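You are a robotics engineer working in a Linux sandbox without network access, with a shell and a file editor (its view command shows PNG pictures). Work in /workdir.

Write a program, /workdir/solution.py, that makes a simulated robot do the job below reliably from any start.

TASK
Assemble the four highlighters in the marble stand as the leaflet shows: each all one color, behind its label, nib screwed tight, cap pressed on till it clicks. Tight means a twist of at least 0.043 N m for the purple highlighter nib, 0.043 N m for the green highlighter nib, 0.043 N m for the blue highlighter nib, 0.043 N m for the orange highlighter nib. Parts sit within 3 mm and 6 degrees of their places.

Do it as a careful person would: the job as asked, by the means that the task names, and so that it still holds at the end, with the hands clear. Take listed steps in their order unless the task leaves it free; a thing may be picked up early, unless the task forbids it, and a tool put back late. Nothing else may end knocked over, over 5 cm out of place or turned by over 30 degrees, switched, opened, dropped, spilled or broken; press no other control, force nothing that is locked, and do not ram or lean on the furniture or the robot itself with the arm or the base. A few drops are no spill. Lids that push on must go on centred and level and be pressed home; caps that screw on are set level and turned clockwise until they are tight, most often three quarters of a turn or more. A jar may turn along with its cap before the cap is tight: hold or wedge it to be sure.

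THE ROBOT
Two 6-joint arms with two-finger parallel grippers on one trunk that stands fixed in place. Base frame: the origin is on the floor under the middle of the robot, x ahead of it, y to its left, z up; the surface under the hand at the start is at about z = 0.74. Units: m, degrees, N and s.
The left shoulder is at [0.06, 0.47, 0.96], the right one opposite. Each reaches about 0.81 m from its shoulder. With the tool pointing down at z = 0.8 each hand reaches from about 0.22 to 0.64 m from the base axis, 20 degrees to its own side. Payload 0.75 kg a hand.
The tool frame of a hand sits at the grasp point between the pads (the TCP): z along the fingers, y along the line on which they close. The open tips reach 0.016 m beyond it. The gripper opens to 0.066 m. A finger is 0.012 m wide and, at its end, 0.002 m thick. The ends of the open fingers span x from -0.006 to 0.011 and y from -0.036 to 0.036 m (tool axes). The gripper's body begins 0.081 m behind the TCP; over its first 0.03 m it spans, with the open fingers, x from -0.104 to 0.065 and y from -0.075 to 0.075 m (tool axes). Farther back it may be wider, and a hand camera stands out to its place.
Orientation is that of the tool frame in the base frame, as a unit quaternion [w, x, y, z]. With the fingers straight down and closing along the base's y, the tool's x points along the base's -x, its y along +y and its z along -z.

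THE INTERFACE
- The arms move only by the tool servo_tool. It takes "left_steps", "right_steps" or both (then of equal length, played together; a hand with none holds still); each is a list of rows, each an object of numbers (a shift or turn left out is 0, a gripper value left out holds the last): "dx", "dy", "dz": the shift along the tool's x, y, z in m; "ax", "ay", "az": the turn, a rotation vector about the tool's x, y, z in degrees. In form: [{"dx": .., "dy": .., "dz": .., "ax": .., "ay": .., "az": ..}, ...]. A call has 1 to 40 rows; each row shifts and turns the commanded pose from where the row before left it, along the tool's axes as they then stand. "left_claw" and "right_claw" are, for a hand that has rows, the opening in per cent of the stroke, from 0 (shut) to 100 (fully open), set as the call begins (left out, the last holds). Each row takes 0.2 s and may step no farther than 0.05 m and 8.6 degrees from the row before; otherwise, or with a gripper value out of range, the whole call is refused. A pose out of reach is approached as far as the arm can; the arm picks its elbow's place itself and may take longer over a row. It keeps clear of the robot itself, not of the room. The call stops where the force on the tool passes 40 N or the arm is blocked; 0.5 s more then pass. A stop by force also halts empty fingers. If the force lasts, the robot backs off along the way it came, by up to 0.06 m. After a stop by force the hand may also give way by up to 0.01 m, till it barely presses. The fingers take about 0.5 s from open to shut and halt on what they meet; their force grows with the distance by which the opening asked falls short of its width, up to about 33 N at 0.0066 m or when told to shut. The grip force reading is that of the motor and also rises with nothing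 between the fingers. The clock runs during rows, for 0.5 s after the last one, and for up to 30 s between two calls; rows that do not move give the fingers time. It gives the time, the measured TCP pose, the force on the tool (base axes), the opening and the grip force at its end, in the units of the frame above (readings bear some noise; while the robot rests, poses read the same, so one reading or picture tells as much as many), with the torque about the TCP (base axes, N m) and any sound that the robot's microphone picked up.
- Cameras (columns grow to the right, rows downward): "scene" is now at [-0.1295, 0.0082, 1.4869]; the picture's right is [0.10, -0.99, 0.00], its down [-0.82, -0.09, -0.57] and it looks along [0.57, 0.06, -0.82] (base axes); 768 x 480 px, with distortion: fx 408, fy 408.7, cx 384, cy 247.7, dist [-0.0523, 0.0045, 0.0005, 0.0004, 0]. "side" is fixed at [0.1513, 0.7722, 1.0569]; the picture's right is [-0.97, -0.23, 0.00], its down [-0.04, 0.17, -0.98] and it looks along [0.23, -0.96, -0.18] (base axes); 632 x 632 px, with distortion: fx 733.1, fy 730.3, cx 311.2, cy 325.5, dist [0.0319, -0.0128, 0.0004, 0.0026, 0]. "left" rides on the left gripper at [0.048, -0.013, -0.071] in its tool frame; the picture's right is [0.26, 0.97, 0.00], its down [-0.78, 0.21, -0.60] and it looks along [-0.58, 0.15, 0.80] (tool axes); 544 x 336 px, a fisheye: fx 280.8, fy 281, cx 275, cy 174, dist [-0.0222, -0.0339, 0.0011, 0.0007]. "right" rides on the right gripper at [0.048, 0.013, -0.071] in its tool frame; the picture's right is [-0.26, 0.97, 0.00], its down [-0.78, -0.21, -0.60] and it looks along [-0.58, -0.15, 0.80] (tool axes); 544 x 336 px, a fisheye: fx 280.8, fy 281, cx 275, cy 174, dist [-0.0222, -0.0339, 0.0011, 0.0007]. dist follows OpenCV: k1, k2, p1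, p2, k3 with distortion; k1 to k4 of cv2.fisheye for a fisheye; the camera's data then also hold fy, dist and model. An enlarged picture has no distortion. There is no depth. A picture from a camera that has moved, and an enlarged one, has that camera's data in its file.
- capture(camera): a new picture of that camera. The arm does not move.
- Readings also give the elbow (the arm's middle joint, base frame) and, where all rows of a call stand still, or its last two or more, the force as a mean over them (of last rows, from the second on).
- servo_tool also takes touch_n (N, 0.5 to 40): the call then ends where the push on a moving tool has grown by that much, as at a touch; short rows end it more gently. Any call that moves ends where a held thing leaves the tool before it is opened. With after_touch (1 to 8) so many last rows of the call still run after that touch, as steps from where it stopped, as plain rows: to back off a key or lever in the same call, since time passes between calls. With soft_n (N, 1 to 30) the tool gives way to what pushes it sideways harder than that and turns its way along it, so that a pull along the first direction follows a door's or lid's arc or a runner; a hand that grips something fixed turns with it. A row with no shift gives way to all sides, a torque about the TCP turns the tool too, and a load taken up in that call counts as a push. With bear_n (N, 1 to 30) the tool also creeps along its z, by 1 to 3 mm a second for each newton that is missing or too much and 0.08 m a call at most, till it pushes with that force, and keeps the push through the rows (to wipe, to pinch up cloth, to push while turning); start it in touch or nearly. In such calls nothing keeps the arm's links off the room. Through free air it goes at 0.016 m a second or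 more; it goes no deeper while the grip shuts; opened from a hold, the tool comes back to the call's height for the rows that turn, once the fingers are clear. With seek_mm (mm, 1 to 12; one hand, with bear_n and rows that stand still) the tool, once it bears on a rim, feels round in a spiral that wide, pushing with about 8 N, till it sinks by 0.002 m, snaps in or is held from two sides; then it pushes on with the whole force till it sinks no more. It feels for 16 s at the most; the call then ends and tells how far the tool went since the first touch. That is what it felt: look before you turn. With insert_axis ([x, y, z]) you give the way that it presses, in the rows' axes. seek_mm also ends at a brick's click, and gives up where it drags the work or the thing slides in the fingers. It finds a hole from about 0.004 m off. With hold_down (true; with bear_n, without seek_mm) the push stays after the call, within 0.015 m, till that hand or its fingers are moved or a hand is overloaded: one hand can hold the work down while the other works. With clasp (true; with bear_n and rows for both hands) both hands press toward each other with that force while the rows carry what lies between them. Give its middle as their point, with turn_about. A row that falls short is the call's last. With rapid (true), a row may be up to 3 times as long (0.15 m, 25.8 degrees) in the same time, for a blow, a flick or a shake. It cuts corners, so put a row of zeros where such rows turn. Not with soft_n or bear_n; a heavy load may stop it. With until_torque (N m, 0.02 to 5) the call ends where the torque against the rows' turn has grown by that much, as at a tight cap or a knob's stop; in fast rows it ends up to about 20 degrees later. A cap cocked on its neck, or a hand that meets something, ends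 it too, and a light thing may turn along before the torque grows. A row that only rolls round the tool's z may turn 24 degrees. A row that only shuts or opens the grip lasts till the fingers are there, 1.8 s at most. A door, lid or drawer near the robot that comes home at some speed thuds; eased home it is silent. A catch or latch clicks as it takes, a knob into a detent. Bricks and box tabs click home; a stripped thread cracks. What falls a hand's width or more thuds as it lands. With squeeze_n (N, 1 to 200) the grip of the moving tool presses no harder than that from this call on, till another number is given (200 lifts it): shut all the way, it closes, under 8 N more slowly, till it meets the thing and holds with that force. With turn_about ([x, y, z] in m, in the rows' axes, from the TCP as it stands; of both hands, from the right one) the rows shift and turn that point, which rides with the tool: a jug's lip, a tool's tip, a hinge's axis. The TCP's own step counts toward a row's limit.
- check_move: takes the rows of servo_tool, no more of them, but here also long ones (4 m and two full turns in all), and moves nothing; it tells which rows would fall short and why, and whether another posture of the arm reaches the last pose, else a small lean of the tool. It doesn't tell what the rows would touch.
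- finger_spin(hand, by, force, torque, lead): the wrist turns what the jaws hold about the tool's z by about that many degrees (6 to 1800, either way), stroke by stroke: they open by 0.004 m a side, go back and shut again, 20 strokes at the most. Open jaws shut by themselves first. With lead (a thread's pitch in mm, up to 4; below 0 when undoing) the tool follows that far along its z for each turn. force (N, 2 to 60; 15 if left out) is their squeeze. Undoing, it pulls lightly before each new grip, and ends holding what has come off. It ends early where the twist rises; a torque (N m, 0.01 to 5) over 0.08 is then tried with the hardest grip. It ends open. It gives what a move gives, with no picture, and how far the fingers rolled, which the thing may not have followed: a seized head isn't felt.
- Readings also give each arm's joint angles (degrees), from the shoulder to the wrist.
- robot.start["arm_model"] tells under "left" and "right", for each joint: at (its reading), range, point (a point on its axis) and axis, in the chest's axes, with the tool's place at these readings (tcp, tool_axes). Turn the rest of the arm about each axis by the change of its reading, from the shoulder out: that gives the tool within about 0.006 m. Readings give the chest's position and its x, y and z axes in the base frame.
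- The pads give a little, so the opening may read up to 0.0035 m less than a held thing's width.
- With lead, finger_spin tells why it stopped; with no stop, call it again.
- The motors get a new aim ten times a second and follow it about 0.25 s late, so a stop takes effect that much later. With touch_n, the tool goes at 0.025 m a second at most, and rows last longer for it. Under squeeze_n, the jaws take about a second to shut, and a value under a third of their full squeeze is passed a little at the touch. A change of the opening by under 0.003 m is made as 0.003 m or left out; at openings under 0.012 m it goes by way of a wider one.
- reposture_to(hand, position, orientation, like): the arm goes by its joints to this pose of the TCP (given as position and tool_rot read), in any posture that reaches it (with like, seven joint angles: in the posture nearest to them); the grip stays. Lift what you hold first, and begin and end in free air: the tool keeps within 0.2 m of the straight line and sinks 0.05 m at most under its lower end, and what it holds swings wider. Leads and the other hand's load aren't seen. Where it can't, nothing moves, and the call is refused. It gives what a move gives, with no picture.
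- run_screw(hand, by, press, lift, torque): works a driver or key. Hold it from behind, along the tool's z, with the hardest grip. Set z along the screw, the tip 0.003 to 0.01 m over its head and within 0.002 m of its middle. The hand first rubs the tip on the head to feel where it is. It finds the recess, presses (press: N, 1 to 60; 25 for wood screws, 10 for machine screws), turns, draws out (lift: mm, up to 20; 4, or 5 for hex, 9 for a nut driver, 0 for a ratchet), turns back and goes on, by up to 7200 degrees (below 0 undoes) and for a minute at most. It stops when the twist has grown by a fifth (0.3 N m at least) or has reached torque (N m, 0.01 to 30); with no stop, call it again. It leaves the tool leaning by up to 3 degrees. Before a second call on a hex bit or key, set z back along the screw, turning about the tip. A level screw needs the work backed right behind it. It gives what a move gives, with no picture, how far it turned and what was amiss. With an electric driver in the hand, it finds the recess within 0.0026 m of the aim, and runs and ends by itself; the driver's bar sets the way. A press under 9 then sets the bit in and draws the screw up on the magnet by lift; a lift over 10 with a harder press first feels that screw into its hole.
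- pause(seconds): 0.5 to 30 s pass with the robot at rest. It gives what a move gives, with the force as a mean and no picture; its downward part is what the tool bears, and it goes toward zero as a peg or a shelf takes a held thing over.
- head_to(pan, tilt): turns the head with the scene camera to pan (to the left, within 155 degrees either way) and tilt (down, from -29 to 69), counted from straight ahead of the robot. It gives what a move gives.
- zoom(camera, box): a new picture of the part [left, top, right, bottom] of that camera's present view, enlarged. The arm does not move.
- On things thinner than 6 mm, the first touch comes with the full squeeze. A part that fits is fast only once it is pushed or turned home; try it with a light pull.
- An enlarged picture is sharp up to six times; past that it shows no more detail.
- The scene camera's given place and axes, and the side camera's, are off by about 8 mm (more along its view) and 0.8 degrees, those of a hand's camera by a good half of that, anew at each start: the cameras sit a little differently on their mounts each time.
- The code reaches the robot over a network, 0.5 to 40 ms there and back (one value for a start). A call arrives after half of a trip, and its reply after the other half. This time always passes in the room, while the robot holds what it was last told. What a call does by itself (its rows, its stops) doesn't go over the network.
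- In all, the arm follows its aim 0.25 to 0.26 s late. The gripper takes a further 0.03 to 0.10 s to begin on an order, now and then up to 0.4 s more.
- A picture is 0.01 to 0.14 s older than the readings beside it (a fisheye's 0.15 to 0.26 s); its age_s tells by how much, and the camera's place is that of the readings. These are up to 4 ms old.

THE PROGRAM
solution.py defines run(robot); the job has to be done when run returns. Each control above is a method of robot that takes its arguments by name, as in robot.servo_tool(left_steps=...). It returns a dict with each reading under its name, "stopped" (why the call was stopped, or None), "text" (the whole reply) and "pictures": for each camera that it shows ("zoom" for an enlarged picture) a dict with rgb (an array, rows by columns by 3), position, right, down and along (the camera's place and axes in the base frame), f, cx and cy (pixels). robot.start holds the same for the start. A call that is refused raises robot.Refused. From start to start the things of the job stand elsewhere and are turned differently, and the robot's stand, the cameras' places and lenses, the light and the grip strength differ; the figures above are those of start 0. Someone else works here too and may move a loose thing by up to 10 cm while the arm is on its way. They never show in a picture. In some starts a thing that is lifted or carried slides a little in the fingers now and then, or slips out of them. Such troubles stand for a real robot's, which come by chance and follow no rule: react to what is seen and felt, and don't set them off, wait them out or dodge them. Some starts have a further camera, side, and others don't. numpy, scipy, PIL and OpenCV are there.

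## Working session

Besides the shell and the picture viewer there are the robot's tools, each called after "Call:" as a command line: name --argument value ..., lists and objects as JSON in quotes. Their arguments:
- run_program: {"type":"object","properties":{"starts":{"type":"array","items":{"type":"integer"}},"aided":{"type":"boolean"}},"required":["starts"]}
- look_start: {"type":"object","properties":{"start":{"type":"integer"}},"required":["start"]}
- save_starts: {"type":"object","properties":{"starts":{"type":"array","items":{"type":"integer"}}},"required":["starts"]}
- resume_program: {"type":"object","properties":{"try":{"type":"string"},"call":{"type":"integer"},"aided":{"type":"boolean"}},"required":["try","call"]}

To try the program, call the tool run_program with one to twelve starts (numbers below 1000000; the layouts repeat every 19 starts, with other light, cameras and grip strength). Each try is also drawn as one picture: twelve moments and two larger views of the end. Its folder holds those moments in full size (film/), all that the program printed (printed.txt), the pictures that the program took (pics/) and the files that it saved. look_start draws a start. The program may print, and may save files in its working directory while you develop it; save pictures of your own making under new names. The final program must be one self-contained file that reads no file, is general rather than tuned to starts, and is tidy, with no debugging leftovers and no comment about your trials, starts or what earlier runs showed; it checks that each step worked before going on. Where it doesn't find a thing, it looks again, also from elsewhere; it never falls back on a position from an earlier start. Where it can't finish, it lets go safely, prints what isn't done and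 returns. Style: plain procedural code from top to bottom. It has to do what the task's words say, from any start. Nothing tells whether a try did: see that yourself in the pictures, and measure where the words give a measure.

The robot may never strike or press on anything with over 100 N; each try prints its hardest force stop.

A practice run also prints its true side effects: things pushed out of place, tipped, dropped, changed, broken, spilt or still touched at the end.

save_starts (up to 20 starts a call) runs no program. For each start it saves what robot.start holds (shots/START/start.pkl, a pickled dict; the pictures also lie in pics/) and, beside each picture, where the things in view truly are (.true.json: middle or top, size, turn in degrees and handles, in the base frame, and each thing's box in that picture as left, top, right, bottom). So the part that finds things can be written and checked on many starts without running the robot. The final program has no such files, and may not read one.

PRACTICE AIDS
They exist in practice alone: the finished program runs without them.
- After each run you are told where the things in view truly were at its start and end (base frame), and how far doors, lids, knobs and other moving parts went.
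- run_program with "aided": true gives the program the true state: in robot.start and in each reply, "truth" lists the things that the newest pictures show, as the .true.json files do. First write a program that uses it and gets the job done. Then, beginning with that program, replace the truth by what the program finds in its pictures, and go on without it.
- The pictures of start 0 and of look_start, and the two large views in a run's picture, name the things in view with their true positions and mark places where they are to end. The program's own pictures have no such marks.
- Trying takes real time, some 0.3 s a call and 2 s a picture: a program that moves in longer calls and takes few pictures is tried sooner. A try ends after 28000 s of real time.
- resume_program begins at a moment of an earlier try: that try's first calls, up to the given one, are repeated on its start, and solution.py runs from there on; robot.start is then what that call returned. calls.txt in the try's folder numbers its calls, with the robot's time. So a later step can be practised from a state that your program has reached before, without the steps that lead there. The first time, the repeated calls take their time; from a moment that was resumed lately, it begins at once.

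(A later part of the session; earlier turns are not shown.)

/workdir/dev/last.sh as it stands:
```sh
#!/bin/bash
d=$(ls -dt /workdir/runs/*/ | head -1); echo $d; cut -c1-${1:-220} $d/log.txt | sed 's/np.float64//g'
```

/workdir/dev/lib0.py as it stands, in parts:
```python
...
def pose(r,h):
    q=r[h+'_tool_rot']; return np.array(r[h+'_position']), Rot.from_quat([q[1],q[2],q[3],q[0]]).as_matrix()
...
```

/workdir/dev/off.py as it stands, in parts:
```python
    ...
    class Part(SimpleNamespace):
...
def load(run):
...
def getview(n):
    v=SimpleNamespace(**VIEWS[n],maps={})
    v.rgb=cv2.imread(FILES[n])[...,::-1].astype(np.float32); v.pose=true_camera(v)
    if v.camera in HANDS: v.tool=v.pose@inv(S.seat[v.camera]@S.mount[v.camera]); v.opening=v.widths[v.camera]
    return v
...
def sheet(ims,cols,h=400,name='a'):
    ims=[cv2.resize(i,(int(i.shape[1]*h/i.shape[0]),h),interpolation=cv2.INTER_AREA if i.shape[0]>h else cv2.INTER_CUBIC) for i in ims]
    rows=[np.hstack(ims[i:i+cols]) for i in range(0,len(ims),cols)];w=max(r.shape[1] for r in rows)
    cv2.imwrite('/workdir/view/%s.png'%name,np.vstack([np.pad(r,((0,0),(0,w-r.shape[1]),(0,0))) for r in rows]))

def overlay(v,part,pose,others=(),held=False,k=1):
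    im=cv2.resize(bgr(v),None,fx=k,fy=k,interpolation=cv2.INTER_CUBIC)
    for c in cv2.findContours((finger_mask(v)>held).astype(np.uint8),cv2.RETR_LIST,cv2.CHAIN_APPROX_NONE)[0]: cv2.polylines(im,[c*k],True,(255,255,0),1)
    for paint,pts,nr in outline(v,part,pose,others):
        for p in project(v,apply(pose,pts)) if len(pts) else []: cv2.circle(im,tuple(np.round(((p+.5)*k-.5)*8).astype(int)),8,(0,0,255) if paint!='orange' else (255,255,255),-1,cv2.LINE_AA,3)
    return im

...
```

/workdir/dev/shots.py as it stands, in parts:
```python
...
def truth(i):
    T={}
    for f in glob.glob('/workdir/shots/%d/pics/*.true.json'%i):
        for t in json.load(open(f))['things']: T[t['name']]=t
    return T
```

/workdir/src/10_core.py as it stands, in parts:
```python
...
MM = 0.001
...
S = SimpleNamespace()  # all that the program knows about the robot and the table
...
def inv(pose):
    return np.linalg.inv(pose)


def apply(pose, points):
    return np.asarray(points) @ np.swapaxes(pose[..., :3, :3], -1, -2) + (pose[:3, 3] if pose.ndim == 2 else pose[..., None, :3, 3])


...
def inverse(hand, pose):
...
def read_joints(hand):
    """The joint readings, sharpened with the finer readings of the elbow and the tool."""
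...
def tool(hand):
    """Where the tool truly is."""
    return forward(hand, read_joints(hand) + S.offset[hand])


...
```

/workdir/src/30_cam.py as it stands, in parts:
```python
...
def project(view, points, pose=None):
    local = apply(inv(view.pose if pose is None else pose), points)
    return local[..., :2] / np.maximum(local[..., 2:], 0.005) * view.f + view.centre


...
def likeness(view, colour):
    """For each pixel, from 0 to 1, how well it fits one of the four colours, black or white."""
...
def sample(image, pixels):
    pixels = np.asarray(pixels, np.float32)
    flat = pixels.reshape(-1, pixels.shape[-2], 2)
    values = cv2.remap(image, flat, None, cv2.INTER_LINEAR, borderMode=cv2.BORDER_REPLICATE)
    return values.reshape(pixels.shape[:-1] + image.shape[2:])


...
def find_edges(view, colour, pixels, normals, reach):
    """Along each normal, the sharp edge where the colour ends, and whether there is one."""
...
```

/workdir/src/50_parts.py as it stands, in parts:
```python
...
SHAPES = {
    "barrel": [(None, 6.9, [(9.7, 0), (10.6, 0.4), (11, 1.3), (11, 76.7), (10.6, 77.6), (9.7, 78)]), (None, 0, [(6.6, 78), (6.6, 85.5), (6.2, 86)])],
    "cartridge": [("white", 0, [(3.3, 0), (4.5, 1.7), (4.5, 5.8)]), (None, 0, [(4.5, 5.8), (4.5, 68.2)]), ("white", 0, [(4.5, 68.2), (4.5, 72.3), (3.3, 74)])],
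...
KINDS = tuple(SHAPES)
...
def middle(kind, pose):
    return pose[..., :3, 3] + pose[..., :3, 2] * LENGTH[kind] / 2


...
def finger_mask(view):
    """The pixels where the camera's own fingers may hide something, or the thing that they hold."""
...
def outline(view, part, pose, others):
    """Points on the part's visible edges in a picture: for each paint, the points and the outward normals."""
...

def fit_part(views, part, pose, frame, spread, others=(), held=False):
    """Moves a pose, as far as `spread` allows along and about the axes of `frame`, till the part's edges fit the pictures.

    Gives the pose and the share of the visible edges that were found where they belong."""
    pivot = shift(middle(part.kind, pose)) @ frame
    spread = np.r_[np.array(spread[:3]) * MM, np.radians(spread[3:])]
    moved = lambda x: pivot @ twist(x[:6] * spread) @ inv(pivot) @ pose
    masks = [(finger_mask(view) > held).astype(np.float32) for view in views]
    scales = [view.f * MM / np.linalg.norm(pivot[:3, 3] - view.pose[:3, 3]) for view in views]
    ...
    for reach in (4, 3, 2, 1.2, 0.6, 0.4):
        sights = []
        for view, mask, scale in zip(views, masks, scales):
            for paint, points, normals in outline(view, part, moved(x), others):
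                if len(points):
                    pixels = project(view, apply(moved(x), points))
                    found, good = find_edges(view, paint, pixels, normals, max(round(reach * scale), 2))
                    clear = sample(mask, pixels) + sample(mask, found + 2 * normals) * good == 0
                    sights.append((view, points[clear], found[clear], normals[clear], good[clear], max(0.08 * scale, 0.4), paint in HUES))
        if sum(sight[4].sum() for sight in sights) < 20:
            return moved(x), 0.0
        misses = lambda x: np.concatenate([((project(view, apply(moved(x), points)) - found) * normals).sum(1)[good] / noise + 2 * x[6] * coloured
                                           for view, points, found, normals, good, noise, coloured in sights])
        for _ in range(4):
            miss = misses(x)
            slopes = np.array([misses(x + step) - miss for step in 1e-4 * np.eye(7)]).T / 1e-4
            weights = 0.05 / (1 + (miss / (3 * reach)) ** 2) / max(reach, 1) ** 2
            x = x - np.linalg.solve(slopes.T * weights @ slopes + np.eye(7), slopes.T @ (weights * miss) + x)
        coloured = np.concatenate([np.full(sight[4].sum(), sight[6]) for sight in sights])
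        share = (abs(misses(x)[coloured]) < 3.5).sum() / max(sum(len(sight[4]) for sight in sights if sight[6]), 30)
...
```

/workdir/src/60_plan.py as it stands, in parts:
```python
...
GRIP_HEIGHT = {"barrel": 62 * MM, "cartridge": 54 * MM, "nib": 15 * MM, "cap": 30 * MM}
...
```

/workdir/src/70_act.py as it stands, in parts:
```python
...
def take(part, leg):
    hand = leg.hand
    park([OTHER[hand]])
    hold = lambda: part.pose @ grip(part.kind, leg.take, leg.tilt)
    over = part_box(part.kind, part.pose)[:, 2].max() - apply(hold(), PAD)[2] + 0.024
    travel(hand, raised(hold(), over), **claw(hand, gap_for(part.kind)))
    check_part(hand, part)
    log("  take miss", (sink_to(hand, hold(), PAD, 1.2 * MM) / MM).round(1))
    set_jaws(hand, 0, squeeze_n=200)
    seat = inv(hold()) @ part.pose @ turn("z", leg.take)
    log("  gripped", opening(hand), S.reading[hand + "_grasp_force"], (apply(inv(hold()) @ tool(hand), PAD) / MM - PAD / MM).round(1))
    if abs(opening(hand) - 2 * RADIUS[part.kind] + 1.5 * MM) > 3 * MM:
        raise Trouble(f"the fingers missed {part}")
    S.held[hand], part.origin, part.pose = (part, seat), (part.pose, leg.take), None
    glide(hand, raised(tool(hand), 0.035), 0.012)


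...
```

```bash
cd /workdir; for s in 20 24 25 26; do echo == $s; awk '/LEG/{p=($0~/barrel/)} p&&/held|aim|feel|TEXT|  in |TROUBLE/' runs/028_start$s/log.txt | cut -c1-110 | sed 's/^\[[0-9]* [0-9]*s\] *//' | awk '/held/{printf "\n%s | ", substr($0,13,45)} /aim|feel/{match($0,/\[[^]]*\]/); printf "%s", substr($0,RSTART,RLENGTH)} /TEXT/{printf " SEEK"} /^in /{printf " %s", substr($0,1,40)} /TROUBLE/{printf " TROUBLE"}' | tr -s ' '; echo; done; python3 - <<'P'
exec(open('/workdir/dev/off.py').read())
load('028_start26')
for c in TR['calls']:
    if 96<=c[0]<=107: 
        S.reading=c[3]; print(c[0],c[1],(apply(tool('left'),[0,0,0])/MM).round(1),c[3]['left_contact_force'],c[3]['left_moment'],c[3]['stopped'],c[3]['left_width'], (inverse('left',c[4]['left'])-read_joints('left')).round(2), read_joints('left').round(2))
P
sed -n 106p runs/028_start26/calls.txt | cut -c1-600
```

```text
== 20

0.98 [1.4 0.2 9.5] [ 0.2 0.2 -0.1] width 0.0 | [0.3 0.1 0.3][-0.1 0.8 1.9][-0.3 1. 1.9][-0.3 1. 2. ]
ool stopped in row 3 (left hand): it sank and | SEEK in [-0.2 0.5 -0. ] [0. 0. 1.6] [2.8, 
0.86 [1.8 0.2 9.2] [-0.1 0.2 -0.2] width 0.0 | [-0.3 -0.2 0.7][-0.3 -1.3 2. ][ 1.6 -0.9 5.3][ 0.7 -0.5 9.2] in [-0.7 0.5 0. ] [-0.4 0.4 1.2] [-0
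0.92 [ 1.8 0.2 10.3] [ 0.4 0.7 -0.2] width | [-0.6 0.4 0.9][-0. 0.5 -0.1][ 0.5 -0.6 3.3][ 0.4 -0.8 6.4][ 0.2 -0.3 10.1] in [-0.2 0.3 0. ] [ 0.7 -0.2 0.6] [-4
0.84 [ 1.8 0.2 10.2] [ 0.1 -0.2 -0.1] width | [ 0.2 -0.4 1.7][-0. -0.4 2.3][-0.2 -0.3 2.6][-0.1 -0.3 2.6]
ool stopped in row 3 (left hand): it sank and | SEEK in [-0.4 1.3 0. ] [0. 0. 1.] [-3.4, 2.
== 24

0.9 [0.4 0.5 7.5] [ 0.2 0. -0.2] width 0.02 | [0.3 0.4 3.6][-0.3 -0.3 6.6][ 0. -0.3 9.5] in [-0. 0.3 0. ] [0.1 0.7 0.8] [-12.1
0.96 [2.2 0.5 6.6] [-0.2 -0.2 -0.1] width 0.0 | 
0.86 [0.9 0.1 9. ] [-0.6 -0.4 0.4] width 0.0 | [-0.8 -1.6 2.6][-0.9 -2.5 1.4][-0.4 -1.9 2. ]
ool stopped in row 3 (right hand): it sank an | SEEK in [-1.6 -0.3 0. ] [0. 0. 1.2] [-5.0,
0.85 [ 2.9 0.3 10.7] [ 0. -2.8 -0.1] width | [ 0.5 -0.4 3. ][-0.5 0.2 4.9][-1.1 1.4 6.6][-0.1 0.6 9.4] in [ 0.1 -0.6 0. ] [ 0.2 -0.2 0.7] [-8
0.94 [-0. 0.4 7.1] [ 0.1 -0.7 0.1] width | [ 1.4 -1.1 2.7][-1.1 -0.4 1.1][-0.3 0.9 1.9][-0.2 0.7 2. ][-0.1 0.8 2.1]
ool stopped in row 3 (left hand): it sank and | SEEK in [ 0.2 -1. 0. ] [0. 0. 0.8] [0.7, 
== 25

0.9 [ 0.9 -0.2 10.8] [ 0.3 -0.8 0.1] width 0 | [ 0.3 -0. 2. ][ 0.4 -0.2 1.1][-0.6 -0.5 4.9][-0.3 -0.3 7.9] in [0.3 0.3 0. ] [ 0. -0.1 -0.1] [-5.8,
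0.82 [ 1.1 -0. 8.1] [-0.3 0. 0. ] width | [-0.1 0.1 1.1][-1.6 1.2 1.9][-0.4 -0.3 4.4][-0.6 -0.6 5.5][-0.4 -0.3 9.1] in [0.4 0.3 0. ] [-0.2 0. -0.4] [-0.4,
0.81 [1.2 0. 9.7] [-0.2 0. 0.1] width 0.0 | [-0.6 0.1 -0.7][ 0.8 -0.1 1.6][-0.2 0. 2.5][-0.5 0.2 7. ][-0.7 0.3 9.9] in [ 0.7 -0.3 0. ] [ 0.3 -0.6 0.9] [-1
0.86 [-0.1 0.1 10.2] [ 0.2 0.3 -0.1] width | [-0.7 0.2 1.8][-0.7 0.3 3.7][-0.7 -0.3 5.6][-0.5 -0.2 7.4] in [0.5 0.2 0. ] [ 0.2 -0.2 1.8] [-10.2
== 26

0.9 [ 1.6 -0.2 10.4] [ 0.5 0.5 -0.1] width 0 | [ 1. -0. 2.3][-1.1 1.1 1.3][0.2 0.3 5.1][ 0.1 -0.7 7. ][ 0.2 -0.4 9.9] in [-0.2 0.4 0. ] [-0. -0.1 0.2] [0.
0.8 [ 0.8 0. 10.2] [-0.2 1.2 -0.1] width 0 | [0.4 0.6 2.9][-1.7 -0.1 2.5][-1.5 0.3 3.6][-1.7 0.7 3.8][-1.5 0.6 4. ] TROUBLE
0.87 [ 0.2 0.4 11.1] [ 0. 0.7 -0.3] width | [-0.1 0.6 0.2][0.6 0.5 2. ][-2.5 -0.2 4. ][0.7 0.7 7.2][ 0.1 -0.3 10.4][ 2.6 -1.6 13.9][-1.8 0.7 16.9][-1.4 1.9 19. ][-0.7 -0.8 22. ]
0.86 [ 0.2 -0.1 10. ] [-0.6 0.4 -0.1] width | [ 0.8 -1.3 3.1][-1. -0.3 2.9][-0.1 0.1 5.1][-0. 0.3 8.5] in [ 0. -0.3 0. ] [-0.2 -0.3 -0.3] [-4
0.79 [ 1.3 -0.3 11.6] [ 0.3 1.7 -0.3] width | [1.1 0.3 2.5][-0.4 0.3 1.5][-1.4 0.2 2.2][-1.7 0.1 2.6][-1.5 0.4 2.6]
ool stopped in row 3 (left hand): it sank and | SEEK in [ 0.7 1.1 -0. ] [0. 0. 1.6] [-0.5,
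0.76 [ 2.4 -0.3 9.3] [ 0.6 -0.3 -0.4] width | [-1.1 2.6 1.2][-0.3 -0.5 2.5][ 0.2 -0.9 3.3][ 0.1 -0.6 6.7][ 0.1 -0.7 9.3] in [-0.1 0.7 0. ] [ 0.4 0.1 -0.3] [-6
96 servo_tool [468.1 119.1 856.2] [2.3, -2.1, 3.0] [0.14, 0.11, -0.07] None 0.0211 [ 0.27 -0.16 -0.22 -0.59 -0.1   0.31] [-34.59  38.2   73.12 -19.89  60.37  74.69]
97 servo_tool [467.8 119.5 850.9] [1.1, -1.0, 3.1] [0.14, 0.12, -0.09] None 0.0211 [ 0.22 -0.15 -0.33 -0.49 -0.06  0.27] [-34.53  38.74  73.23 -20.09  60.08  74.78]
98 servo_tool [468.7 119.  847.5] [-5.8, 3.8, 1.9] [0.13, 0.14, -0.08] None 0.0211 [ 0.14 -0.12 -1.02 -0.28  0.14 -0.03] [-34.46  39.14  73.24 -20.32  59.59  75.18]
99 servo_tool [467.7 118.9 845.6] [2.2, -2.1, 2.4] [0.07, -0.02, -0.01] None 0.0211 [ 0.13 -0.32 -0.32 -0.07  0.37 -0.24] [-34.46  39.36  73.22 -20.53  59.73  75.4 ]
100 servo_tool [467.3 120.4 844.3] [-5.7, 4.0, 0.6] [-0.1, -0.15, 0.07] None 0.0211 [ 0.18 -0.35 -0.42  0.02 -0.14 -0.24] [-34.45  39.41  73.32 -20.21  59.85  75.38]
101 servo_tool [468.1 118.7 844.1] [-8.9, 5.2, 0.9] [0.13, 0.12, -0.12] None 0.0211 [ 0.17 -0.39 -0.95 -0.15 -0.23 -0.2 ] [-34.46  39.59  73.09 -20.5   59.66  75.1 ]
102 servo_tool [469.8 119.3 842.9] [-6.9, 4.9, 1.8] [0.05, 0.25, -0.04] None 0.0211 [ 0.11 -0.19 -0.96  0.11 -0.06  0.04] [-34.39  39.69  73.13 -20.31  59.25  75.19]
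103 servo_tool [469.6 118.8 841.9] [1.9, -0.2, 6.8] [0.11, 0.26, -0.01] None 0.0211 [-0.13 -0.11 -0.08 -0.11 -0.17  0.23] [-34.51  39.86  72.99 -20.11  59.27  75.08]
104 servo_tool [469.7 118.5 841.7] [4.6, -0.1, 12.1] [0.47, 0.29, -0.18] None 0.0211 [-0.18  0.15  0.01 -0.46 -0.09  0.28] [-34.51  39.85  73.07 -20.19  59.08  75.1 ]
105 servo_tool [469.6 118.6 841.5] [-2.8, 5.8, 9.5] [0.16, -0.13, 0.01] None 0.0211 [-0.24  0.36  0.17 -0.41 -0.14  0.2 ] [-34.47  39.86  73.11 -20.29  59.09  75.27]
106 servo_tool [468.6 119.6 816.6] [3.8, -3.8, 0.8] [-0.17, -0.38, 0.1] None 0.0211 [-0.46 -1.99 -0.69  0.65  2.25 -3.09] [-34.26  42.21  73.96 -21.35  56.71  78.56]
107 reposture_to [468.6 119.4 816.7] [-0.7, -0.1, -0.6] [0.0, 0.11, -0.02] None 0.0211 [-0.47 -1.98 -0.68  0.71  2.24 -3.11] [-34.25  42.2   73.95 -21.42  56.71  78.57]
106 199.9 s servo_tool
```

```bash
cd /workdir; python3 - <<'P'
exec(open('/workdir/dev/off.py').read())
ims=[]
for run,ns in (('028_start26',(723,730)),('028_start20',(745,)),('027_start24',(209,))):
    load(run)
    for n in ns:
        v=getview(n); f=[f for f in TR['fits'] if n in f['n']][0]
        part=Part(kind=f['kind'],colour=f['colour'])
        o=overlay(v,part,f['pose'],[Part(**d) for d in f['others']],f['held'])
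        o=(255*(o/255.)**0.6).astype(np.uint8)
        ims+= [o, cv2.cvtColor((likeness(v,f['colour'])*255).astype(np.uint8),cv2.COLOR_GRAY2BGR)]
sheet(ims,4,480)
P
```

```text
(no output)
```

View /workdir/view/a.png

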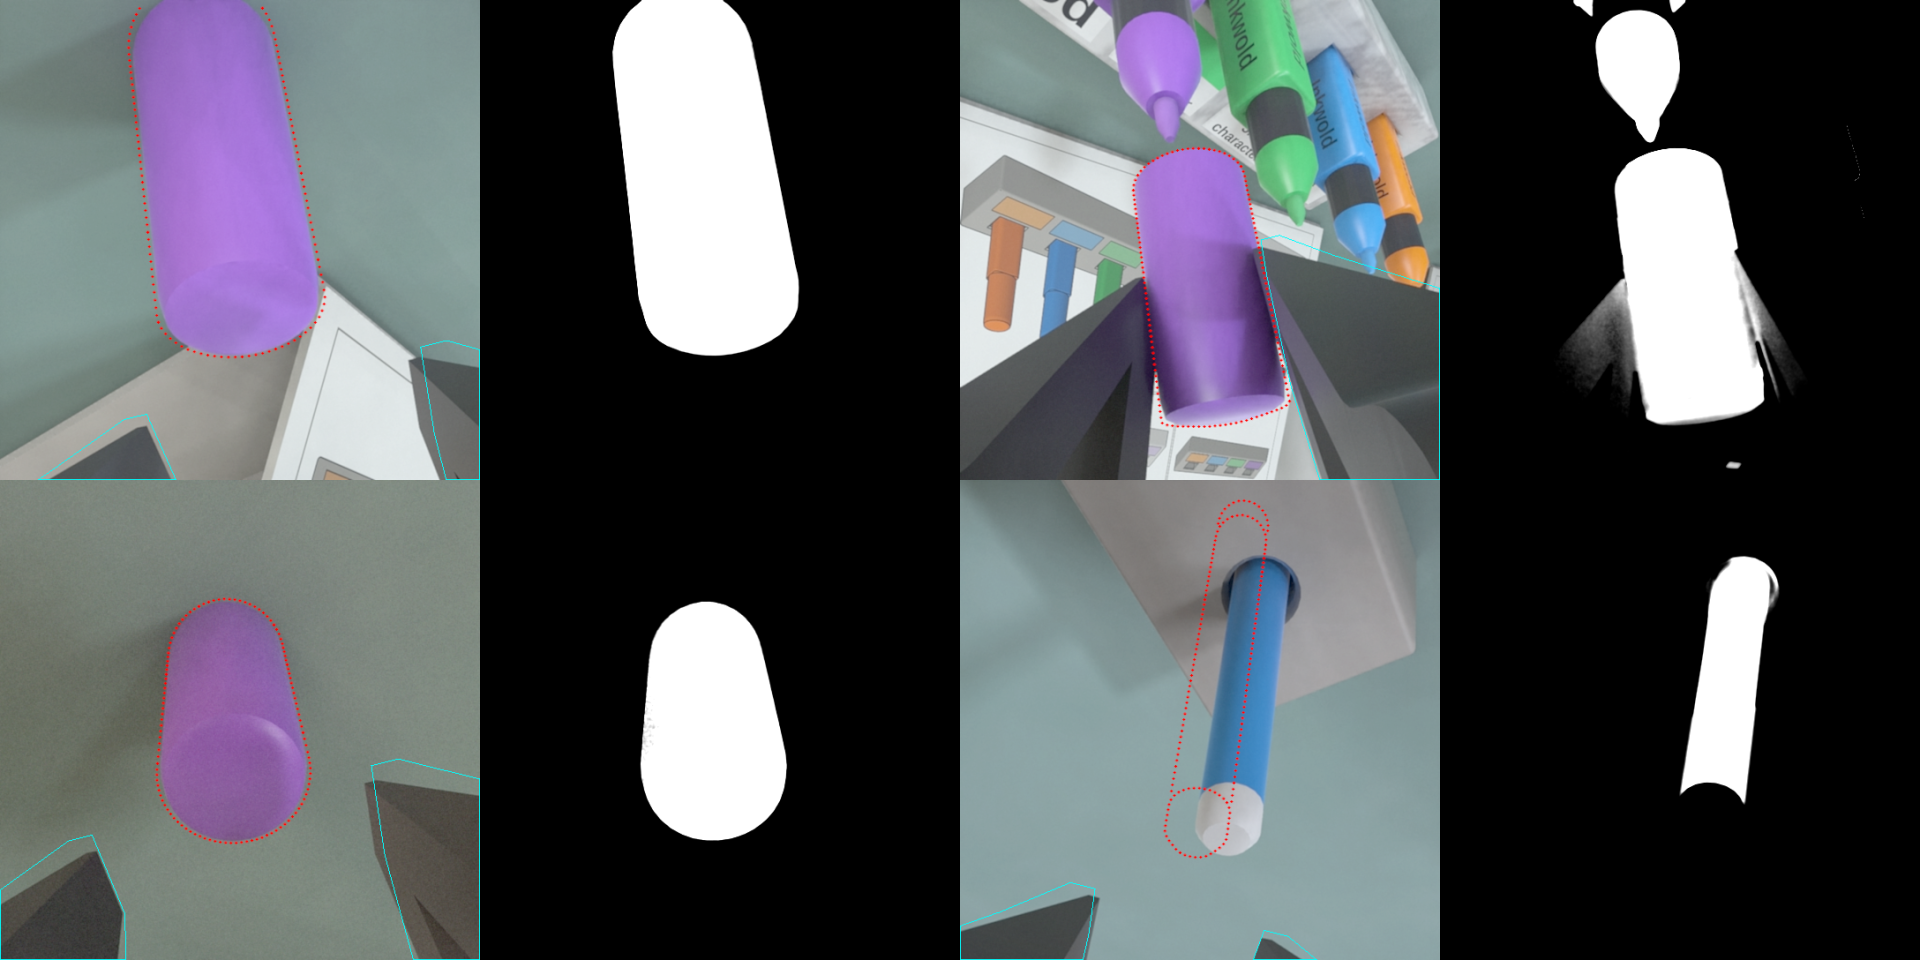

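```bash
cd /workdir; ls shots | tr '\n' ' '; cat dev/r2.py; cat > dev/c7.py <<'P'
exec(open('/workdir/dev/off.py').read())
data=[]
for run in sorted(glob.glob('/workdir/runs/02[0-8]_start*')):
    run=os.path.basename(run)
    try: load(run)
    except Exception as e: continue
    for f in TR.get('fits',[]):
        if f['kind']=='cap' and len(f['n'])==1 and f['share']>0.45 and 'spread' in f:
            try: v=getview(f['n'][0])
            except Exception: continue
            part=Part('cap',f['colour']); pose=f['pose']
            scale=v.f*MM/np.linalg.norm(middle('cap',pose)-v.pose[:3,3])
            for paint,pts,nr in outline(v,part,pose,[Part(**d) for d in f['others']]):
                if len(pts):
                    px=project(v,apply(pose,pts)); fo,good=find_edges(v,paint,px,nr,round(1.2*scale))
                    good&=sample((finger_mask(v)>0).astype(np.float32),px)==0
                    d=np.linalg.norm(apply(pose,pts)-v.pose[:3,3],axis=1)
                    r=((fo-px)*nr).sum(1)/v.f*d/MM
                    z=pts[:,2]/MM; rad=np.hypot(pts[:,0],pts[:,1])/MM
                    bins=[z<0.2,(z>=.2)&(z<15),(z>=15)&(z<32),(z>=32)&(z<46.4),(z>=46.4)&(rad>11),rad<=11]
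                    print(run[4:],f['n'],f['colour'][:3],'H' if f['held'] else 'r',round(f['share'],2),' '.join('%5.2f'%np.median(r[b&good]) if (b&good).sum()>3 else '    -' for b in bins))
P
python3 dev/c7.py 2>&1 | grep -v pictures | tail -30
```

```text
0 1 10 11 12 13 14 15 16 17 18 2 3 4 5 6 7 8 9 exec(open('/workdir/dev/off.py').read())
for run in sys.argv[2:]:
    load(run); k=0
    for f in TR['fits']:
        if len(f['n'])==1 and f['kind']+('H' if f['held'] else '')==sys.argv[1]:
            v=getview(f['n'][0]); p=Part(f['kind'],f['colour'])
            P,s=fit_part([v],p,f['start'],f['frame'],f['spread'],[Part(**d) for d in f['others']],f['held'])
            d=lambda P:(apply(inv(f['frame']),apply(P,[0,0,0])-f['start'][:3,3]+f['frame'][:3,3])/MM).round(1) if 0 else ((P-f['start'])[:3,3]@(v.tool[:3,:3] if f['held'] else np.eye(3))/MM).round(1)
            print(run[-2:],f['n'][0],f['colour'],'old',d(f['pose']),round(f['share'],2),'new',d(P),round(s,2),round(S.dbg*.16,2),angle_between(P[:3,2],f['start'][:3,2]).round(1)); k+=1
            if k>=int(os.environ.get('K',4)): break
start20 [638] ora r 0.92 -0.18 -0.11 -0.16 -0.22 -0.25     -
start20 [645] ora H 0.72 -0.01  0.01 -0.01 -0.03 -0.02     -
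start20 [665] ora r 0.89     -  0.07  0.06  0.06 -0.02     -
start20 [668] blu r 0.92 -0.03  0.02  0.01 -0.03 -0.08     -
start20 [675] blu H 0.76 -0.02 -0.02 -0.15     -  0.17     -
start20 [677] blu H 0.7  0.04  0.06  0.12     - -0.14     -
start20 [708] gre r 0.93 -0.19 -0.14 -0.10 -0.10 -0.21     -
start20 [715] gre H 0.67 -0.09 -0.04 -0.15 -0.62     - -0.29
start20 [718] gre H 0.53  0.08  0.34  0.46  0.10     - -0.39
start20 [745] pur r 0.48 -0.47 -0.32 -0.34 -0.41 -0.49     -
start24 [708] pur r 0.9     -  0.06  0.07  0.07  0.01     -
start24 [715] pur H 0.74 -0.05 -0.11 -0.10     -     - -0.00
start24 [718] pur H 0.73 -0.09 -0.13 -0.16     -     - -0.03
start24 [745] blu r 0.94  0.07  0.08  0.07  0.04  0.01     -
start24 [752] blu H 0.7 -0.05 -0.07 -0.08     -     - -0.12
start24 [755] blu H 0.69 -0.06 -0.04 -0.14     -     - -0.06
start24 [783] ora r 0.96 -0.10  0.02  0.02  0.03  0.02     -
start24 [786] ora r 0.85  0.00 -0.02 -0.02 -0.00 -0.09     -
start24 [794] ora H 0.75 -0.00 -0.00 -0.01 -0.08 -0.08     -
start24 [801] ora r 0.85  0.13  0.09  0.09  0.10  0.65     -
start24 [803] ora r 0.94 -0.02 -0.07 -0.06 -0.06     -  0.02
start24 [810] ora H 0.77 -0.09 -0.14 -0.15     -     - -0.10
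start26 [723] pur r 0.81 -1.12 -0.59 -0.55 -0.55 -0.44     -
start26 [730] pur H 0.77 -0.15 -0.17  0.08 -0.17 -0.49 -0.17
```

Call:
save_starts --starts '[20,24,25,26]'

```text
shots/20: start.pkl, pics/000_scene.true.json, pics/000_right.true.json, pics/000_left.true.json, pics/000_side.true.json
shots/24: start.pkl, pics/000_scene.true.json, pics/000_right.true.json, pics/000_left.true.json, pics/000_side.true.json
shots/25: start.pkl, pics/000_scene.true.json, pics/000_right.true.json, pics/000_left.true.json, pics/000_side.true.json
shots/26: start.pkl, pics/000_scene.true.json, pics/000_right.true.json, pics/000_left.true.json, pics/000_side.true.json
```

```bash
cd /workdir; cat dev/fromtruth.py; sleep 5; ls shots/20/pics; python3 -c "
import json;d=json.load(open('/workdir/shots/20/pics/000_scene.true.json'));print(str(d)[:900])"
```

```text
def world_from_truth(T,stand=True):
    S.parts={}
    for t in T:
        w=t['name'].split(); c=np.array(t['centre'])
        if w[-1]=='stand':
            if stand: S.stand=shift(c[0],c[1],.776)@turn('z',t['yaw'])
            continue
        if w[-1] not in KINDS: continue
        k=w[-1]; P=shift(c)@turn('z',t['yaw'])@turn('y',t['tilt'])@shift(0,0,-LENGTH[k]/2)
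        S.parts[k,w[0]]=Part(kind=k,colour=w[0],pose=P,failed=0)
    room=np.full(ROOM_SHAPE,ROOMY,np.float32)
    carve(room,S.stand@shift(0,0,-.018),STAND_SIZE/2)
    cs=np.array([p.pose[:3,3] for p in S.parts.values() if p.kind=='cartridge'])
    if len(cs)==4:
        d=np.linalg.svd(cs-cs.mean(0))[2][0]; carve(room,shift(*cs.mean(0)[:2],TABLE_Z+RACK_SIZE[2]/2)@turn('z',heading(d)),RACK_SIZE/2)
    carve(room,shift(.07,0,.79),np.array([.10,.6,.045]))
    S.fixtures=room
    S.bare=np.array([[x,y,TABLE_Z] for x in np.arange(.30,.58,.01) for y in np.arange(-.2,.28,.01)])
000_left.json
000_left.png
000_left.true.json
000_right.json
000_right.png
000_right.true.json
000_scene.json
000_scene.png
000_scene.true.json
000_side.json
000_side.png
000_side.true.json
{'time_s': 0.0, 'things': [{'name': 'marble desk stand', 'centre': [0.437, 0.107, 0.758], 'size': [0.216, 0.08, 0.036], 'yaw': -111.0, 'tilt': 0, 'foot_top_z': [0.74, 0.776], 'box': [388, 213, 492, 296]}, {'name': 'purple highlighter barrel', 'centre': [0.331, 0.223, 0.783], 'size': [0.022, 0.022, 0.086], 'yaw': -101.0, 'tilt': 0, 'foot_top_z': [0.74, 0.826], 'box': [363, 253, 377, 286]}, {'name': 'purple ink cartridge', 'centre': [0.311, 0.061, 0.782], 'size': [0.009, 0.009, 0.074], 'yaw': -99.0, 'tilt': 0, 'foot_top_z': [0.745, 0.819], 'box': [441, 289, 449, 308]}, {'name': 'green highlighter barrel', 'centre': [0.407, 0.321, 0.783], 'size': [0.022, 0.022, 0.086], 'yaw': 90.0, 'tilt': 0, 'foot_top_z': [0.74, 0.826], 'box': [334, 213, 348, 246]}, {'name': 'green ink cartridge', 'centre': [0.298, -0.022, 0.782], 'size': [0.009, 0.009, 0.074], 'yaw': -99.0, 'tilt': 0, 'foot_top_z': [0.745
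```

```bash
cd /workdir; cat > dev/r3.py <<'P'
# close-up fits of untouched parts against the truth
exec(open('/workdir/dev/off.py').read())
import itertools
src=open('/workdir/src/50_parts.py').read(); src=src[src.index('def fit_part'):]
cases=[]
for s in (20,24,25,26):
    load('028_start%d'%s); truth={}
    for f in glob.glob('/workdir/shots/%d/pics/*.true.json'%s):
        for t in json.load(open(f))['things']:
            w=t['name'].split(); truth[w[-1],w[0]]=np.array(t['centre'])
    d0=(S.stand[:3,3]-truth['stand','marble'])[:2]; seen=set(); print(s,'stand off',d0/MM,S.stand[2,3])
    for f in TR['fits']:
        k=(f['kind'],f['colour'])
        if len(f['n'])==1 and not f['held'] and k not in seen and k in truth and f['spread'][0]==4:
            seen.add(k); v=getview(f['n'][0]); v.rgb=v.rgb.astype(np.float32)
            cases.append((s,f,v,truth[k][:2]+d0,S.fixtures))
def test(name,subs,spread):
    code=src
    for a,b in subs: assert a in code,a; code=code.replace(a,b)
    exec(code,globals()); E=[];Sh=[]
    for s,f,v,t,fx in cases:
        S.fixtures=fx
        P,sh=fit_part([v],Part(f['kind'],f['colour']),f['start'],f['frame'],spread+tuple(f['spread'][3:]),[Part(**d) for d in f['others']])
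        E.append((middle(f['kind'],P)[:2]-t)/MM); Sh.append(sh)
    E=np.array(E); ss=np.array([c[0] for c in cases]); n=np.linalg.norm(E,axis=1)
    print(name,'rms %.2f'%np.sqrt((n**2).mean()),'worst',[(cases[i][0],cases[i][1]['n'][0],cases[i][1]['kind'][:3],round(n[i],1)) for i in np.argsort(-n)[:4]],'min share',np.sort(Sh)[:3].round(2))
E=np.array([(middle(f['kind'],f['start'])[:2]-t)/MM for s,f,v,t,fx in cases]); n=np.linalg.norm(E,axis=1); print('survey rms',np.sqrt((n**2).mean()).round(2),np.sort(n)[-4:])
test('base',[],(4,4,.7))
test('z1.5',[],(4,4,1.5))
test('xy2',[],(2,2,1.))
N=[('0.08 * scale','0.12 * scale'),('0.6, 0.4)','0.8, 0.6)')]
test('n.12 b2',N,(3,3,1.))
test('n.12 b1',N+[('2 * x[6]','1 * x[6]')],(3,3,1.))
test('n.12 b.6',N+[('2 * x[6]','0.6 * x[6]')],(2,2,1.))
test('n.15 b.6',[('0.08 * scale','0.15 * scale'),N[1],('2 * x[6]','0.6 * x[6]')],(2,2,1.))
P
python3 dev/r3.py 2>&1 | sed 's/np.float64//g'
```

```text
20 stand off [-1.2145  1.4242] 0.775202327652605
24 stand off [-1.962  -1.0187] 0.7768652687453433
25 stand off [-0.1158  3.3387] 0.7736292988341694
26 stand off [-4.4259  4.6301] 0.7734592176239163
survey rms 1.75 [3.0144 3.0199 3.0725 3.3912]
base rms 2.15 worst [(26, 261, 'car', (4.7)), (25, 205, 'car', (4.6)), (25, 132, 'bar', (3.6)), (20, 224, 'car', (3.5))] min share [0.33 0.42 0.43]
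z1.5 rms 2.15 worst [(26, 261, 'car', (4.9)), (25, 205, 'car', (4.9)), (20, 224, 'car', (3.6)), (20, 668, 'cap', (3.6))] min share [0.28 0.41 0.6 ]
xy2 rms 2.00 worst [(25, 205, 'car', (4.5)), (26, 261, 'car', (4.3)), (25, 132, 'bar', (3.5)), (20, 668, 'cap', (3.4))] min share [0.24 0.37 0.38]
n.12 b2 rms 2.14 worst [(25, 205, 'car', (4.6)), (26, 261, 'car', (4.6)), (25, 132, 'bar', (3.6)), (25, 229, 'car', (3.6))] min share [0.62 0.7  0.71]
n.12 b1 rms 2.13 worst [(26, 261, 'car', (4.6)), (25, 205, 'car', (4.5)), (25, 229, 'car', (3.6)), (25, 132, 'bar', (3.5))] min share [0.42 0.63 0.7 ]
n.12 b.6 rms 2.00 worst [(25, 205, 'car', (4.4)), (26, 261, 'car', (4.3)), (20, 668, 'cap', (3.4)), (25, 132, 'bar', (3.4))] min share [0.41 0.48 0.51]
n.15 b.6 rms 2.05 worst [(25, 205, 'car', (4.4)), (26, 261, 'car', (4.3)), (25, 132, 'bar', (3.4)), (20, 224, 'car', (3.4))] min share [0.48 0.7  0.73]
```

```bash
cd /workdir; cat > dev/r4.py <<'P'
# agreement of the close-up before a grip with the fit in the fingers
exec(open('/workdir/dev/off.py').read())
src=open('/workdir/src/50_parts.py').read(); src=src[src.index('def fit_part'):]
cases=[]
for s in (20,24,25,26):
    load('028_start%d'%s); last=None
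    for f in TR['fits']:
        if len(f['n'])!=1: continue
        if not f['held'] and f['spread'][0]==4: last=f
        elif f['held'] and last is not None and (last['kind'],last['colour'])==(f['kind'],f['colour']) and f['share']>0.3:
            v0,v1=getview(last['n'][0]),getview(f['n'][0]); h=v1.camera
            c=[c for c in TR['calls'] if v0.n<c[0]<v1.n and c[2].get('squeeze_n')==200][0]; S.reading=c[3]
            for v in (v0,v1): v.rgb=v.rgb.astype(np.uint8)
            cases.append((s,last,v0,f,v1,tool(h),S.fixtures)); last=None
def test(name,subs,spread,hs):
    code=src
    for a,b in subs: assert a in code,a; code=code.replace(a,b)
    exec(code,globals()); E=[];Sh=[]
    for s,f0,v0,f1,v1,T,fx in cases:
        S.fixtures=fx; part=Part(f0['kind'],f0['colour']); g=[0,0,GRIP_HEIGHT[part.kind]]
        a,b=(SimpleNamespace(**{**vars(v),'maps':{},'rgb':v.rgb.astype(np.float32)}) for v in (v0,v1))
        P,s0=fit_part([a],part,f0['start'],f0['frame'],spread+tuple(f0['spread'][3:]),[Part(**d) for d in f0['others']])
        H,s1=fit_part([b],part,f1['start'],f1['frame'],hs,[Part(**d) for d in f1['others']],True)
        e=(apply(inv(b.tool)@H,g)-apply(inv(T)@P,g))/MM; E.append([e[0],apply(inv(b.tool)@H,g)[1]/MM,e[2]]); Sh.append((s0,s1))
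    E=np.array(E); n=np.linalg.norm(E,axis=1); Sh=np.array(Sh)
    print(name,'mean',E.mean(0).round(2),'sd',E.std(0).round(2),'worst',[(cases[i][0],cases[i][4].n,cases[i][1]['kind'][:3],round(n[i],1)) for i in np.argsort(-n)[:4]],'shares',np.sort(Sh[:,0])[:2].round(2),np.sort(Sh[:,1])[:2].round(2),flush=True)
    for k in KINDS:
        m=np.array([c[1]['kind']==k for c in cases]); print('    ',k,E[m].mean(0).round(1),E[m].std(0).round(1),end='')
    print()
HS=(3,1,3,0.7,6,0.7)
N=[('0.08 * scale','0.12 * scale'),('0.6, 0.4)','0.8, 0.6)')]
print(len(cases))
test('base',[],(4,4,.7),HS)
test('n.12 b2',N,(3,3,1.),HS)
test('n.12 b1',N+[('2 * x[6]','1 * x[6]')],(3,3,1.),HS)
test('n.12 b.5',N+[('2 * x[6]','0.5 * x[6]')],(3,3,1.),HS)
test('n.12 b.5 y.4',N+[('2 * x[6]','0.5 * x[6]')],(3,3,1.),(3,.4,3,.7,3,.7))
P
python3 dev/r4.py 2>&1 | sed 's/np.float64//g'
```

```text
65
base mean [ 0.1  -0.13  0.54] sd [1.37 0.42 1.2 ] worst [(26, 293, 'car', (7.1)), (26, 172, 'bar', (4.1)), (26, 730, 'cap', (4.0)), (20, 715, 'cap', (3.7))] shares [0.33 0.42] [0.54 0.55]
     barrel [-0.   0.1  1. ] [0.7 0.2 1.1]     cartridge [ 0.5 -0.2 -0.3] [1.8 0.3 1.2]     nib [ 0.  -0.3  0.8] [1.2 0.5 0.8]     cap [-0.4 -0.2  0.5] [1.7 0.5 1.4]
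n.12 b2 mean [ 0.08 -0.12  0.53] sd [1.25 0.42 1.02] worst [(26, 293, 'car', (6.1)), (26, 172, 'bar', (4.1)), (20, 715, 'cap', (3.7)), (24, 715, 'cap', (2.8))] shares [0.62 0.7 ] [0.54 0.57]
     barrel [0.  0.1 0.9] [0.8 0.2 1.1]     cartridge [ 0.3 -0.2 -0. ] [1.5 0.3 1.1]     nib [ 0.1 -0.3  0.7] [1.1 0.5 0.7]     cap [-0.3 -0.1  0.1] [1.7 0.5 0.9]
n.12 b1 mean [ 0.12 -0.12  0.45] sd [1.31 0.43 1.08] worst [(26, 293, 'car', (6.8)), (26, 172, 'bar', (4.1)), (20, 715, 'cap', (4.0)), (24, 135, 'bar', (2.8))] shares [0.42 0.63] [0.54 0.57]
     barrel [0.  0.1 0.9] [0.7 0.2 1.1]     cartridge [ 0.6 -0.2 -0.3] [1.7 0.3 1.2]     nib [ 0.1 -0.3  0.7] [1.1 0.5 0.7]     cap [-0.4 -0.1  0.2] [1.7 0.5 0.9]
n.12 b.5 mean [ 0.12 -0.13  0.41] sd [1.26 0.43 1.12] worst [(26, 293, 'car', (5.8)), (20, 715, 'cap', (4.2)), (26, 172, 'bar', (4.0)), (26, 730, 'cap', (2.9))] shares [0.36 0.63] [0.54 0.57]
     barrel [-0.   0.1  0.9] [0.7 0.2 1. ]     cartridge [ 0.7 -0.2 -0.6] [1.4 0.3 1.1]     nib [ 0.1 -0.3  0.7] [1.1 0.5 0.7]     cap [-0.5 -0.2  0.4] [1.8 0.5 1. ]
n.12 b.5 y.4 mean [ 0.04 -0.1   0.49] sd [1.19 0.36 1.12] worst [(26, 293, 'car', (4.9)), (26, 172, 'bar', (4.1)), (20, 715, 'cap', (4.0)), (26, 220, 'car', (3.6))] shares [0.36 0.63] [0.55 0.57]
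     barrel [0.  0.1 0.8] [0.7 0.2 1.1]     cartridge [ 0.2 -0.1 -0.1] [1.4 0.2 1.3]     nib [ 0.1 -0.2  0.6] [1.1 0.5 0.8]     cap [-0.4 -0.1  0.4] [1.7 0.4 0.9]
```

```bash
cd /workdir; grep -h -A1 "calibration" runs/02[4-8]_start*/log.txt | grep calibration | sed 's/{.*//' | cut -c1-160; grep -h "^\[.*home the\|barrel [a-z]* 0\.\|socket" runs/028*/log.txt | awk '{k=$3" "(($3=="home")?$6:""); v=($3=="home")?$7:$5; if(!(k in m)||v<m[k])m[k]=v; if(v>0&&(!(k in p)||v<p[k]))p[k]=v} END{for(k in m)print k,m[k],p[k]}'; grep -h "home the" runs/028*/log.txt | awk '{print $6,$8}' | sort -k1,1 -k2,2n | awk '{a[$1]=a[$1]" "$2} END{for(k in a)print k,a[k]}'
```

```text
[49 77s] calibration 21 [ 0.7  7.7  5.6  4.5  2.9  8.6 10.7 12.6  8.9 12.7  4.7  3.   2.1  2.3  2.2  2.1  2.4  4.5  2.3  2.   4.2] 
[49 80s] calibration 21 [0.4 5.2 3.  3.  3.8 5.  5.6 5.  5.7 3.4 3.9 2.1 1.6 3.1 1.7 1.  1.4 1.1 1.3 7.5 1.3] 
[49 78s] calibration 21 [0.2 5.2 4.  4.4 5.5 4.4 5.6 1.8 3.9 4.8 5.3 3.4 2.7 1.2 1.4 2.  2.  2.5 3.8 2.5 1.9] 
[49 79s] calibration 21 [ 0.3  8.3  6.5  4.   3.8  8.4  7.2  7.9  3.4  6.   9.6 10.   6.1  8.   9.4  9.6  6.1  5.7  5.2  5.2  5.4] 
[49 85s] calibration 21 [0.3 5.4 6.5 7.9 5.8 7.  7.2 7.2 4.4 7.4 3.8 1.2 2.4 1.4 1.1 1.3 2.9 1.3 1.3 2.2 2.7] 
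[49 77s] calibration 21 [ 0.5  8.2  9.1  8.7  9.  10.8 10.6 11.8  4.4  5.   6.5  0.9  1.7  0.8  1.1  1.1  1.   1.   1.5  1.8  1.3] 
[49 78s] calibration 21 [0.6 4.8 3.7 4.  3.8 5.4 6.1 4.8 3.  7.4 5.4 4.1 5.9 5.9 3.3 2.9 1.8 3.1 3.3 2.6 1.8] 
[49 74s] calibration 21 [0.3 1.5 1.7 1.6 1.7 2.1 0.9 2.4 2.3 2.4 2.6 2.2 2.  2.5 2.3 2.3 3.1 5.2 5.8 6.8 3.4] 
[49 89s] calibration 21 [0.5 5.2 2.5 4.2 2.3 3.5 1.7 3.1 4.3 3.7 4.1 1.2 3.3 1.5 1.  3.3 2.4 2.5 2.6 2.9 1.1] 
[49 78s] calibration 21 [0.5 5.  5.5 5.6 5.5 5.  3.2 4.7 4.5 2.8 3.9 1.3 1.4 2.7 2.8 2.5 1.4 1.5 2.5 1.2 2.4] 
[49 76s] calibration 20 [ 0.1  6.4  6.6  4.8  5.   6.   7.1  2.9 10.6  5.2  5.5  5.6  5.   6.3  3.8  3.2  2.5  3.7  2.8  3. ] 
[49 78s] calibration 21 [0.2 2.3 2.5 1.9 1.5 1.3 1.8 1.2 1.9 2.1 2.  4.8 4.4 2.6 4.9 3.8 2.  5.6 3.1 3.7 3.6] 
[49 96s] calibration 21 [0.1 1.1 1.1 0.9 0.9 2.7 1.  1.  2.  1.2 1.8 0.9 1.  3.3 2.6 2.  1.5 2.8 2.3 4.4 3.2] 
[49 90s] calibration 21 [0.4 1.6 1.1 1.  1.2 1.1 1.1 1.4 1.6 0.8 3.4 3.4 0.8 2.6 0.9 0.7 1.2 1.5 2.  2.3 1.4] 
[49 88s] calibration 21 [0.1 0.7 0.8 1.  0.7 1.3 1.  0.5 0.7 1.8 1.3 1.3 0.8 0.9 0.9 1.2 1.8 1.6 1.3 1.4 1. ] 
[49 88s] calibration 21 [0.3 2.3 2.4 2.6 2.4 3.3 1.5 1.4 3.8 2.1 3.3 2.4 2.2 1.1 2.8 2.2 1.8 1.1 2.5 4.7 2. ] 
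[49 94s] calibration 21 [0.1 1.4 1.2 0.8 0.6 1.  1.1 1.5 1.5 1.  0.8 1.1 0.8 3.3 2.5 2.  1.5 2.4 2.1 3.3 3.7] 
[49 90s] calibration 21 [0.4 1.5 1.1 1.4 1.3 1.2 1.4 1.6 1.6 0.9 3.3 1.6 1.1 2.3 0.3 0.8 1.6 1.5 1.7 2.1 0.8] 
[49 87s] calibration 21 [0.  1.  1.1 1.3 0.9 1.1 1.3 1.4 1.3 1.4 1.6 1.2 0.9 0.6 0.7 1.2 1.9 1.5 3.6 1.6 0.8] 
[49 88s] calibration 21 [0.3 2.3 2.6 2.4 2.8 2.8 1.7 1.7 3.6 2.1 4.7 2.3 1.8 2.2 2.3 2.3 2.3 2.1 1.7 3.2 2. ] 
[49 94s] calibration 21 [0.1 0.7 1.1 0.9 0.9 1.1 1.7 0.9 1.7 1.  1.6 1.3 0.4 3.3 2.9 1.7 1.6 3.3 2.5 3.6 3.5] 
[49 89s] calibration 21 [0.4 1.7 1.1 1.  1.  1.4 1.5 1.7 1.7 1.1 1.7 2.2 1.4 2.7 3.7 1.4 2.8 1.1 1.8 1.7 1.3] 
[49 87s] calibration 21 [0.  1.4 0.7 0.9 1.3 1.2 1.5 3.2 1.4 2.8 1.5 1.5 1.1 0.8 1.1 1.  1.3 1.7 1.2 2.1 1.2] 
[49 88s] calibration 21 [0.3 2.8 2.4 1.9 3.1 3.5 1.3 1.8 3.5 1.8 2.5 2.2 1.6 1.3 2.6 2.1 1.9 1.3 1.8 4.9 2.3] 
socket  0.22 0.22
barrel  0.0 0.54
home nib 0.73 0.73
home barrel 0.85 0.85
home cap 0.89 0.89
check  blue blue
home cartridge 1.0 1.0
barrel  -0.5 -0.3 0.1 0.1 0.1 0.2 0.2 0.3 0.3 0.3 0.4 0.5 0.6 0.8 1.1 1.2
cap  0.4
cartridge  -0.1 -0.0 -0.0 -0.0 -0.0 0.0 0.0 0.0 0.0 0.1 0.1 0.1 0.1 0.1 0.1 0.1
nib  -0.3 -0.1 -0.0 -0.0 0.2 0.2 0.2 0.3 0.4 0.4 0.4 0.5 0.6 0.6 0.6 1.4 5.4 5.6 5.6 5.7 5.9 5.9 6.0 6.0 6.0 6.0 6.2 6.2 6.3 6.4
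```

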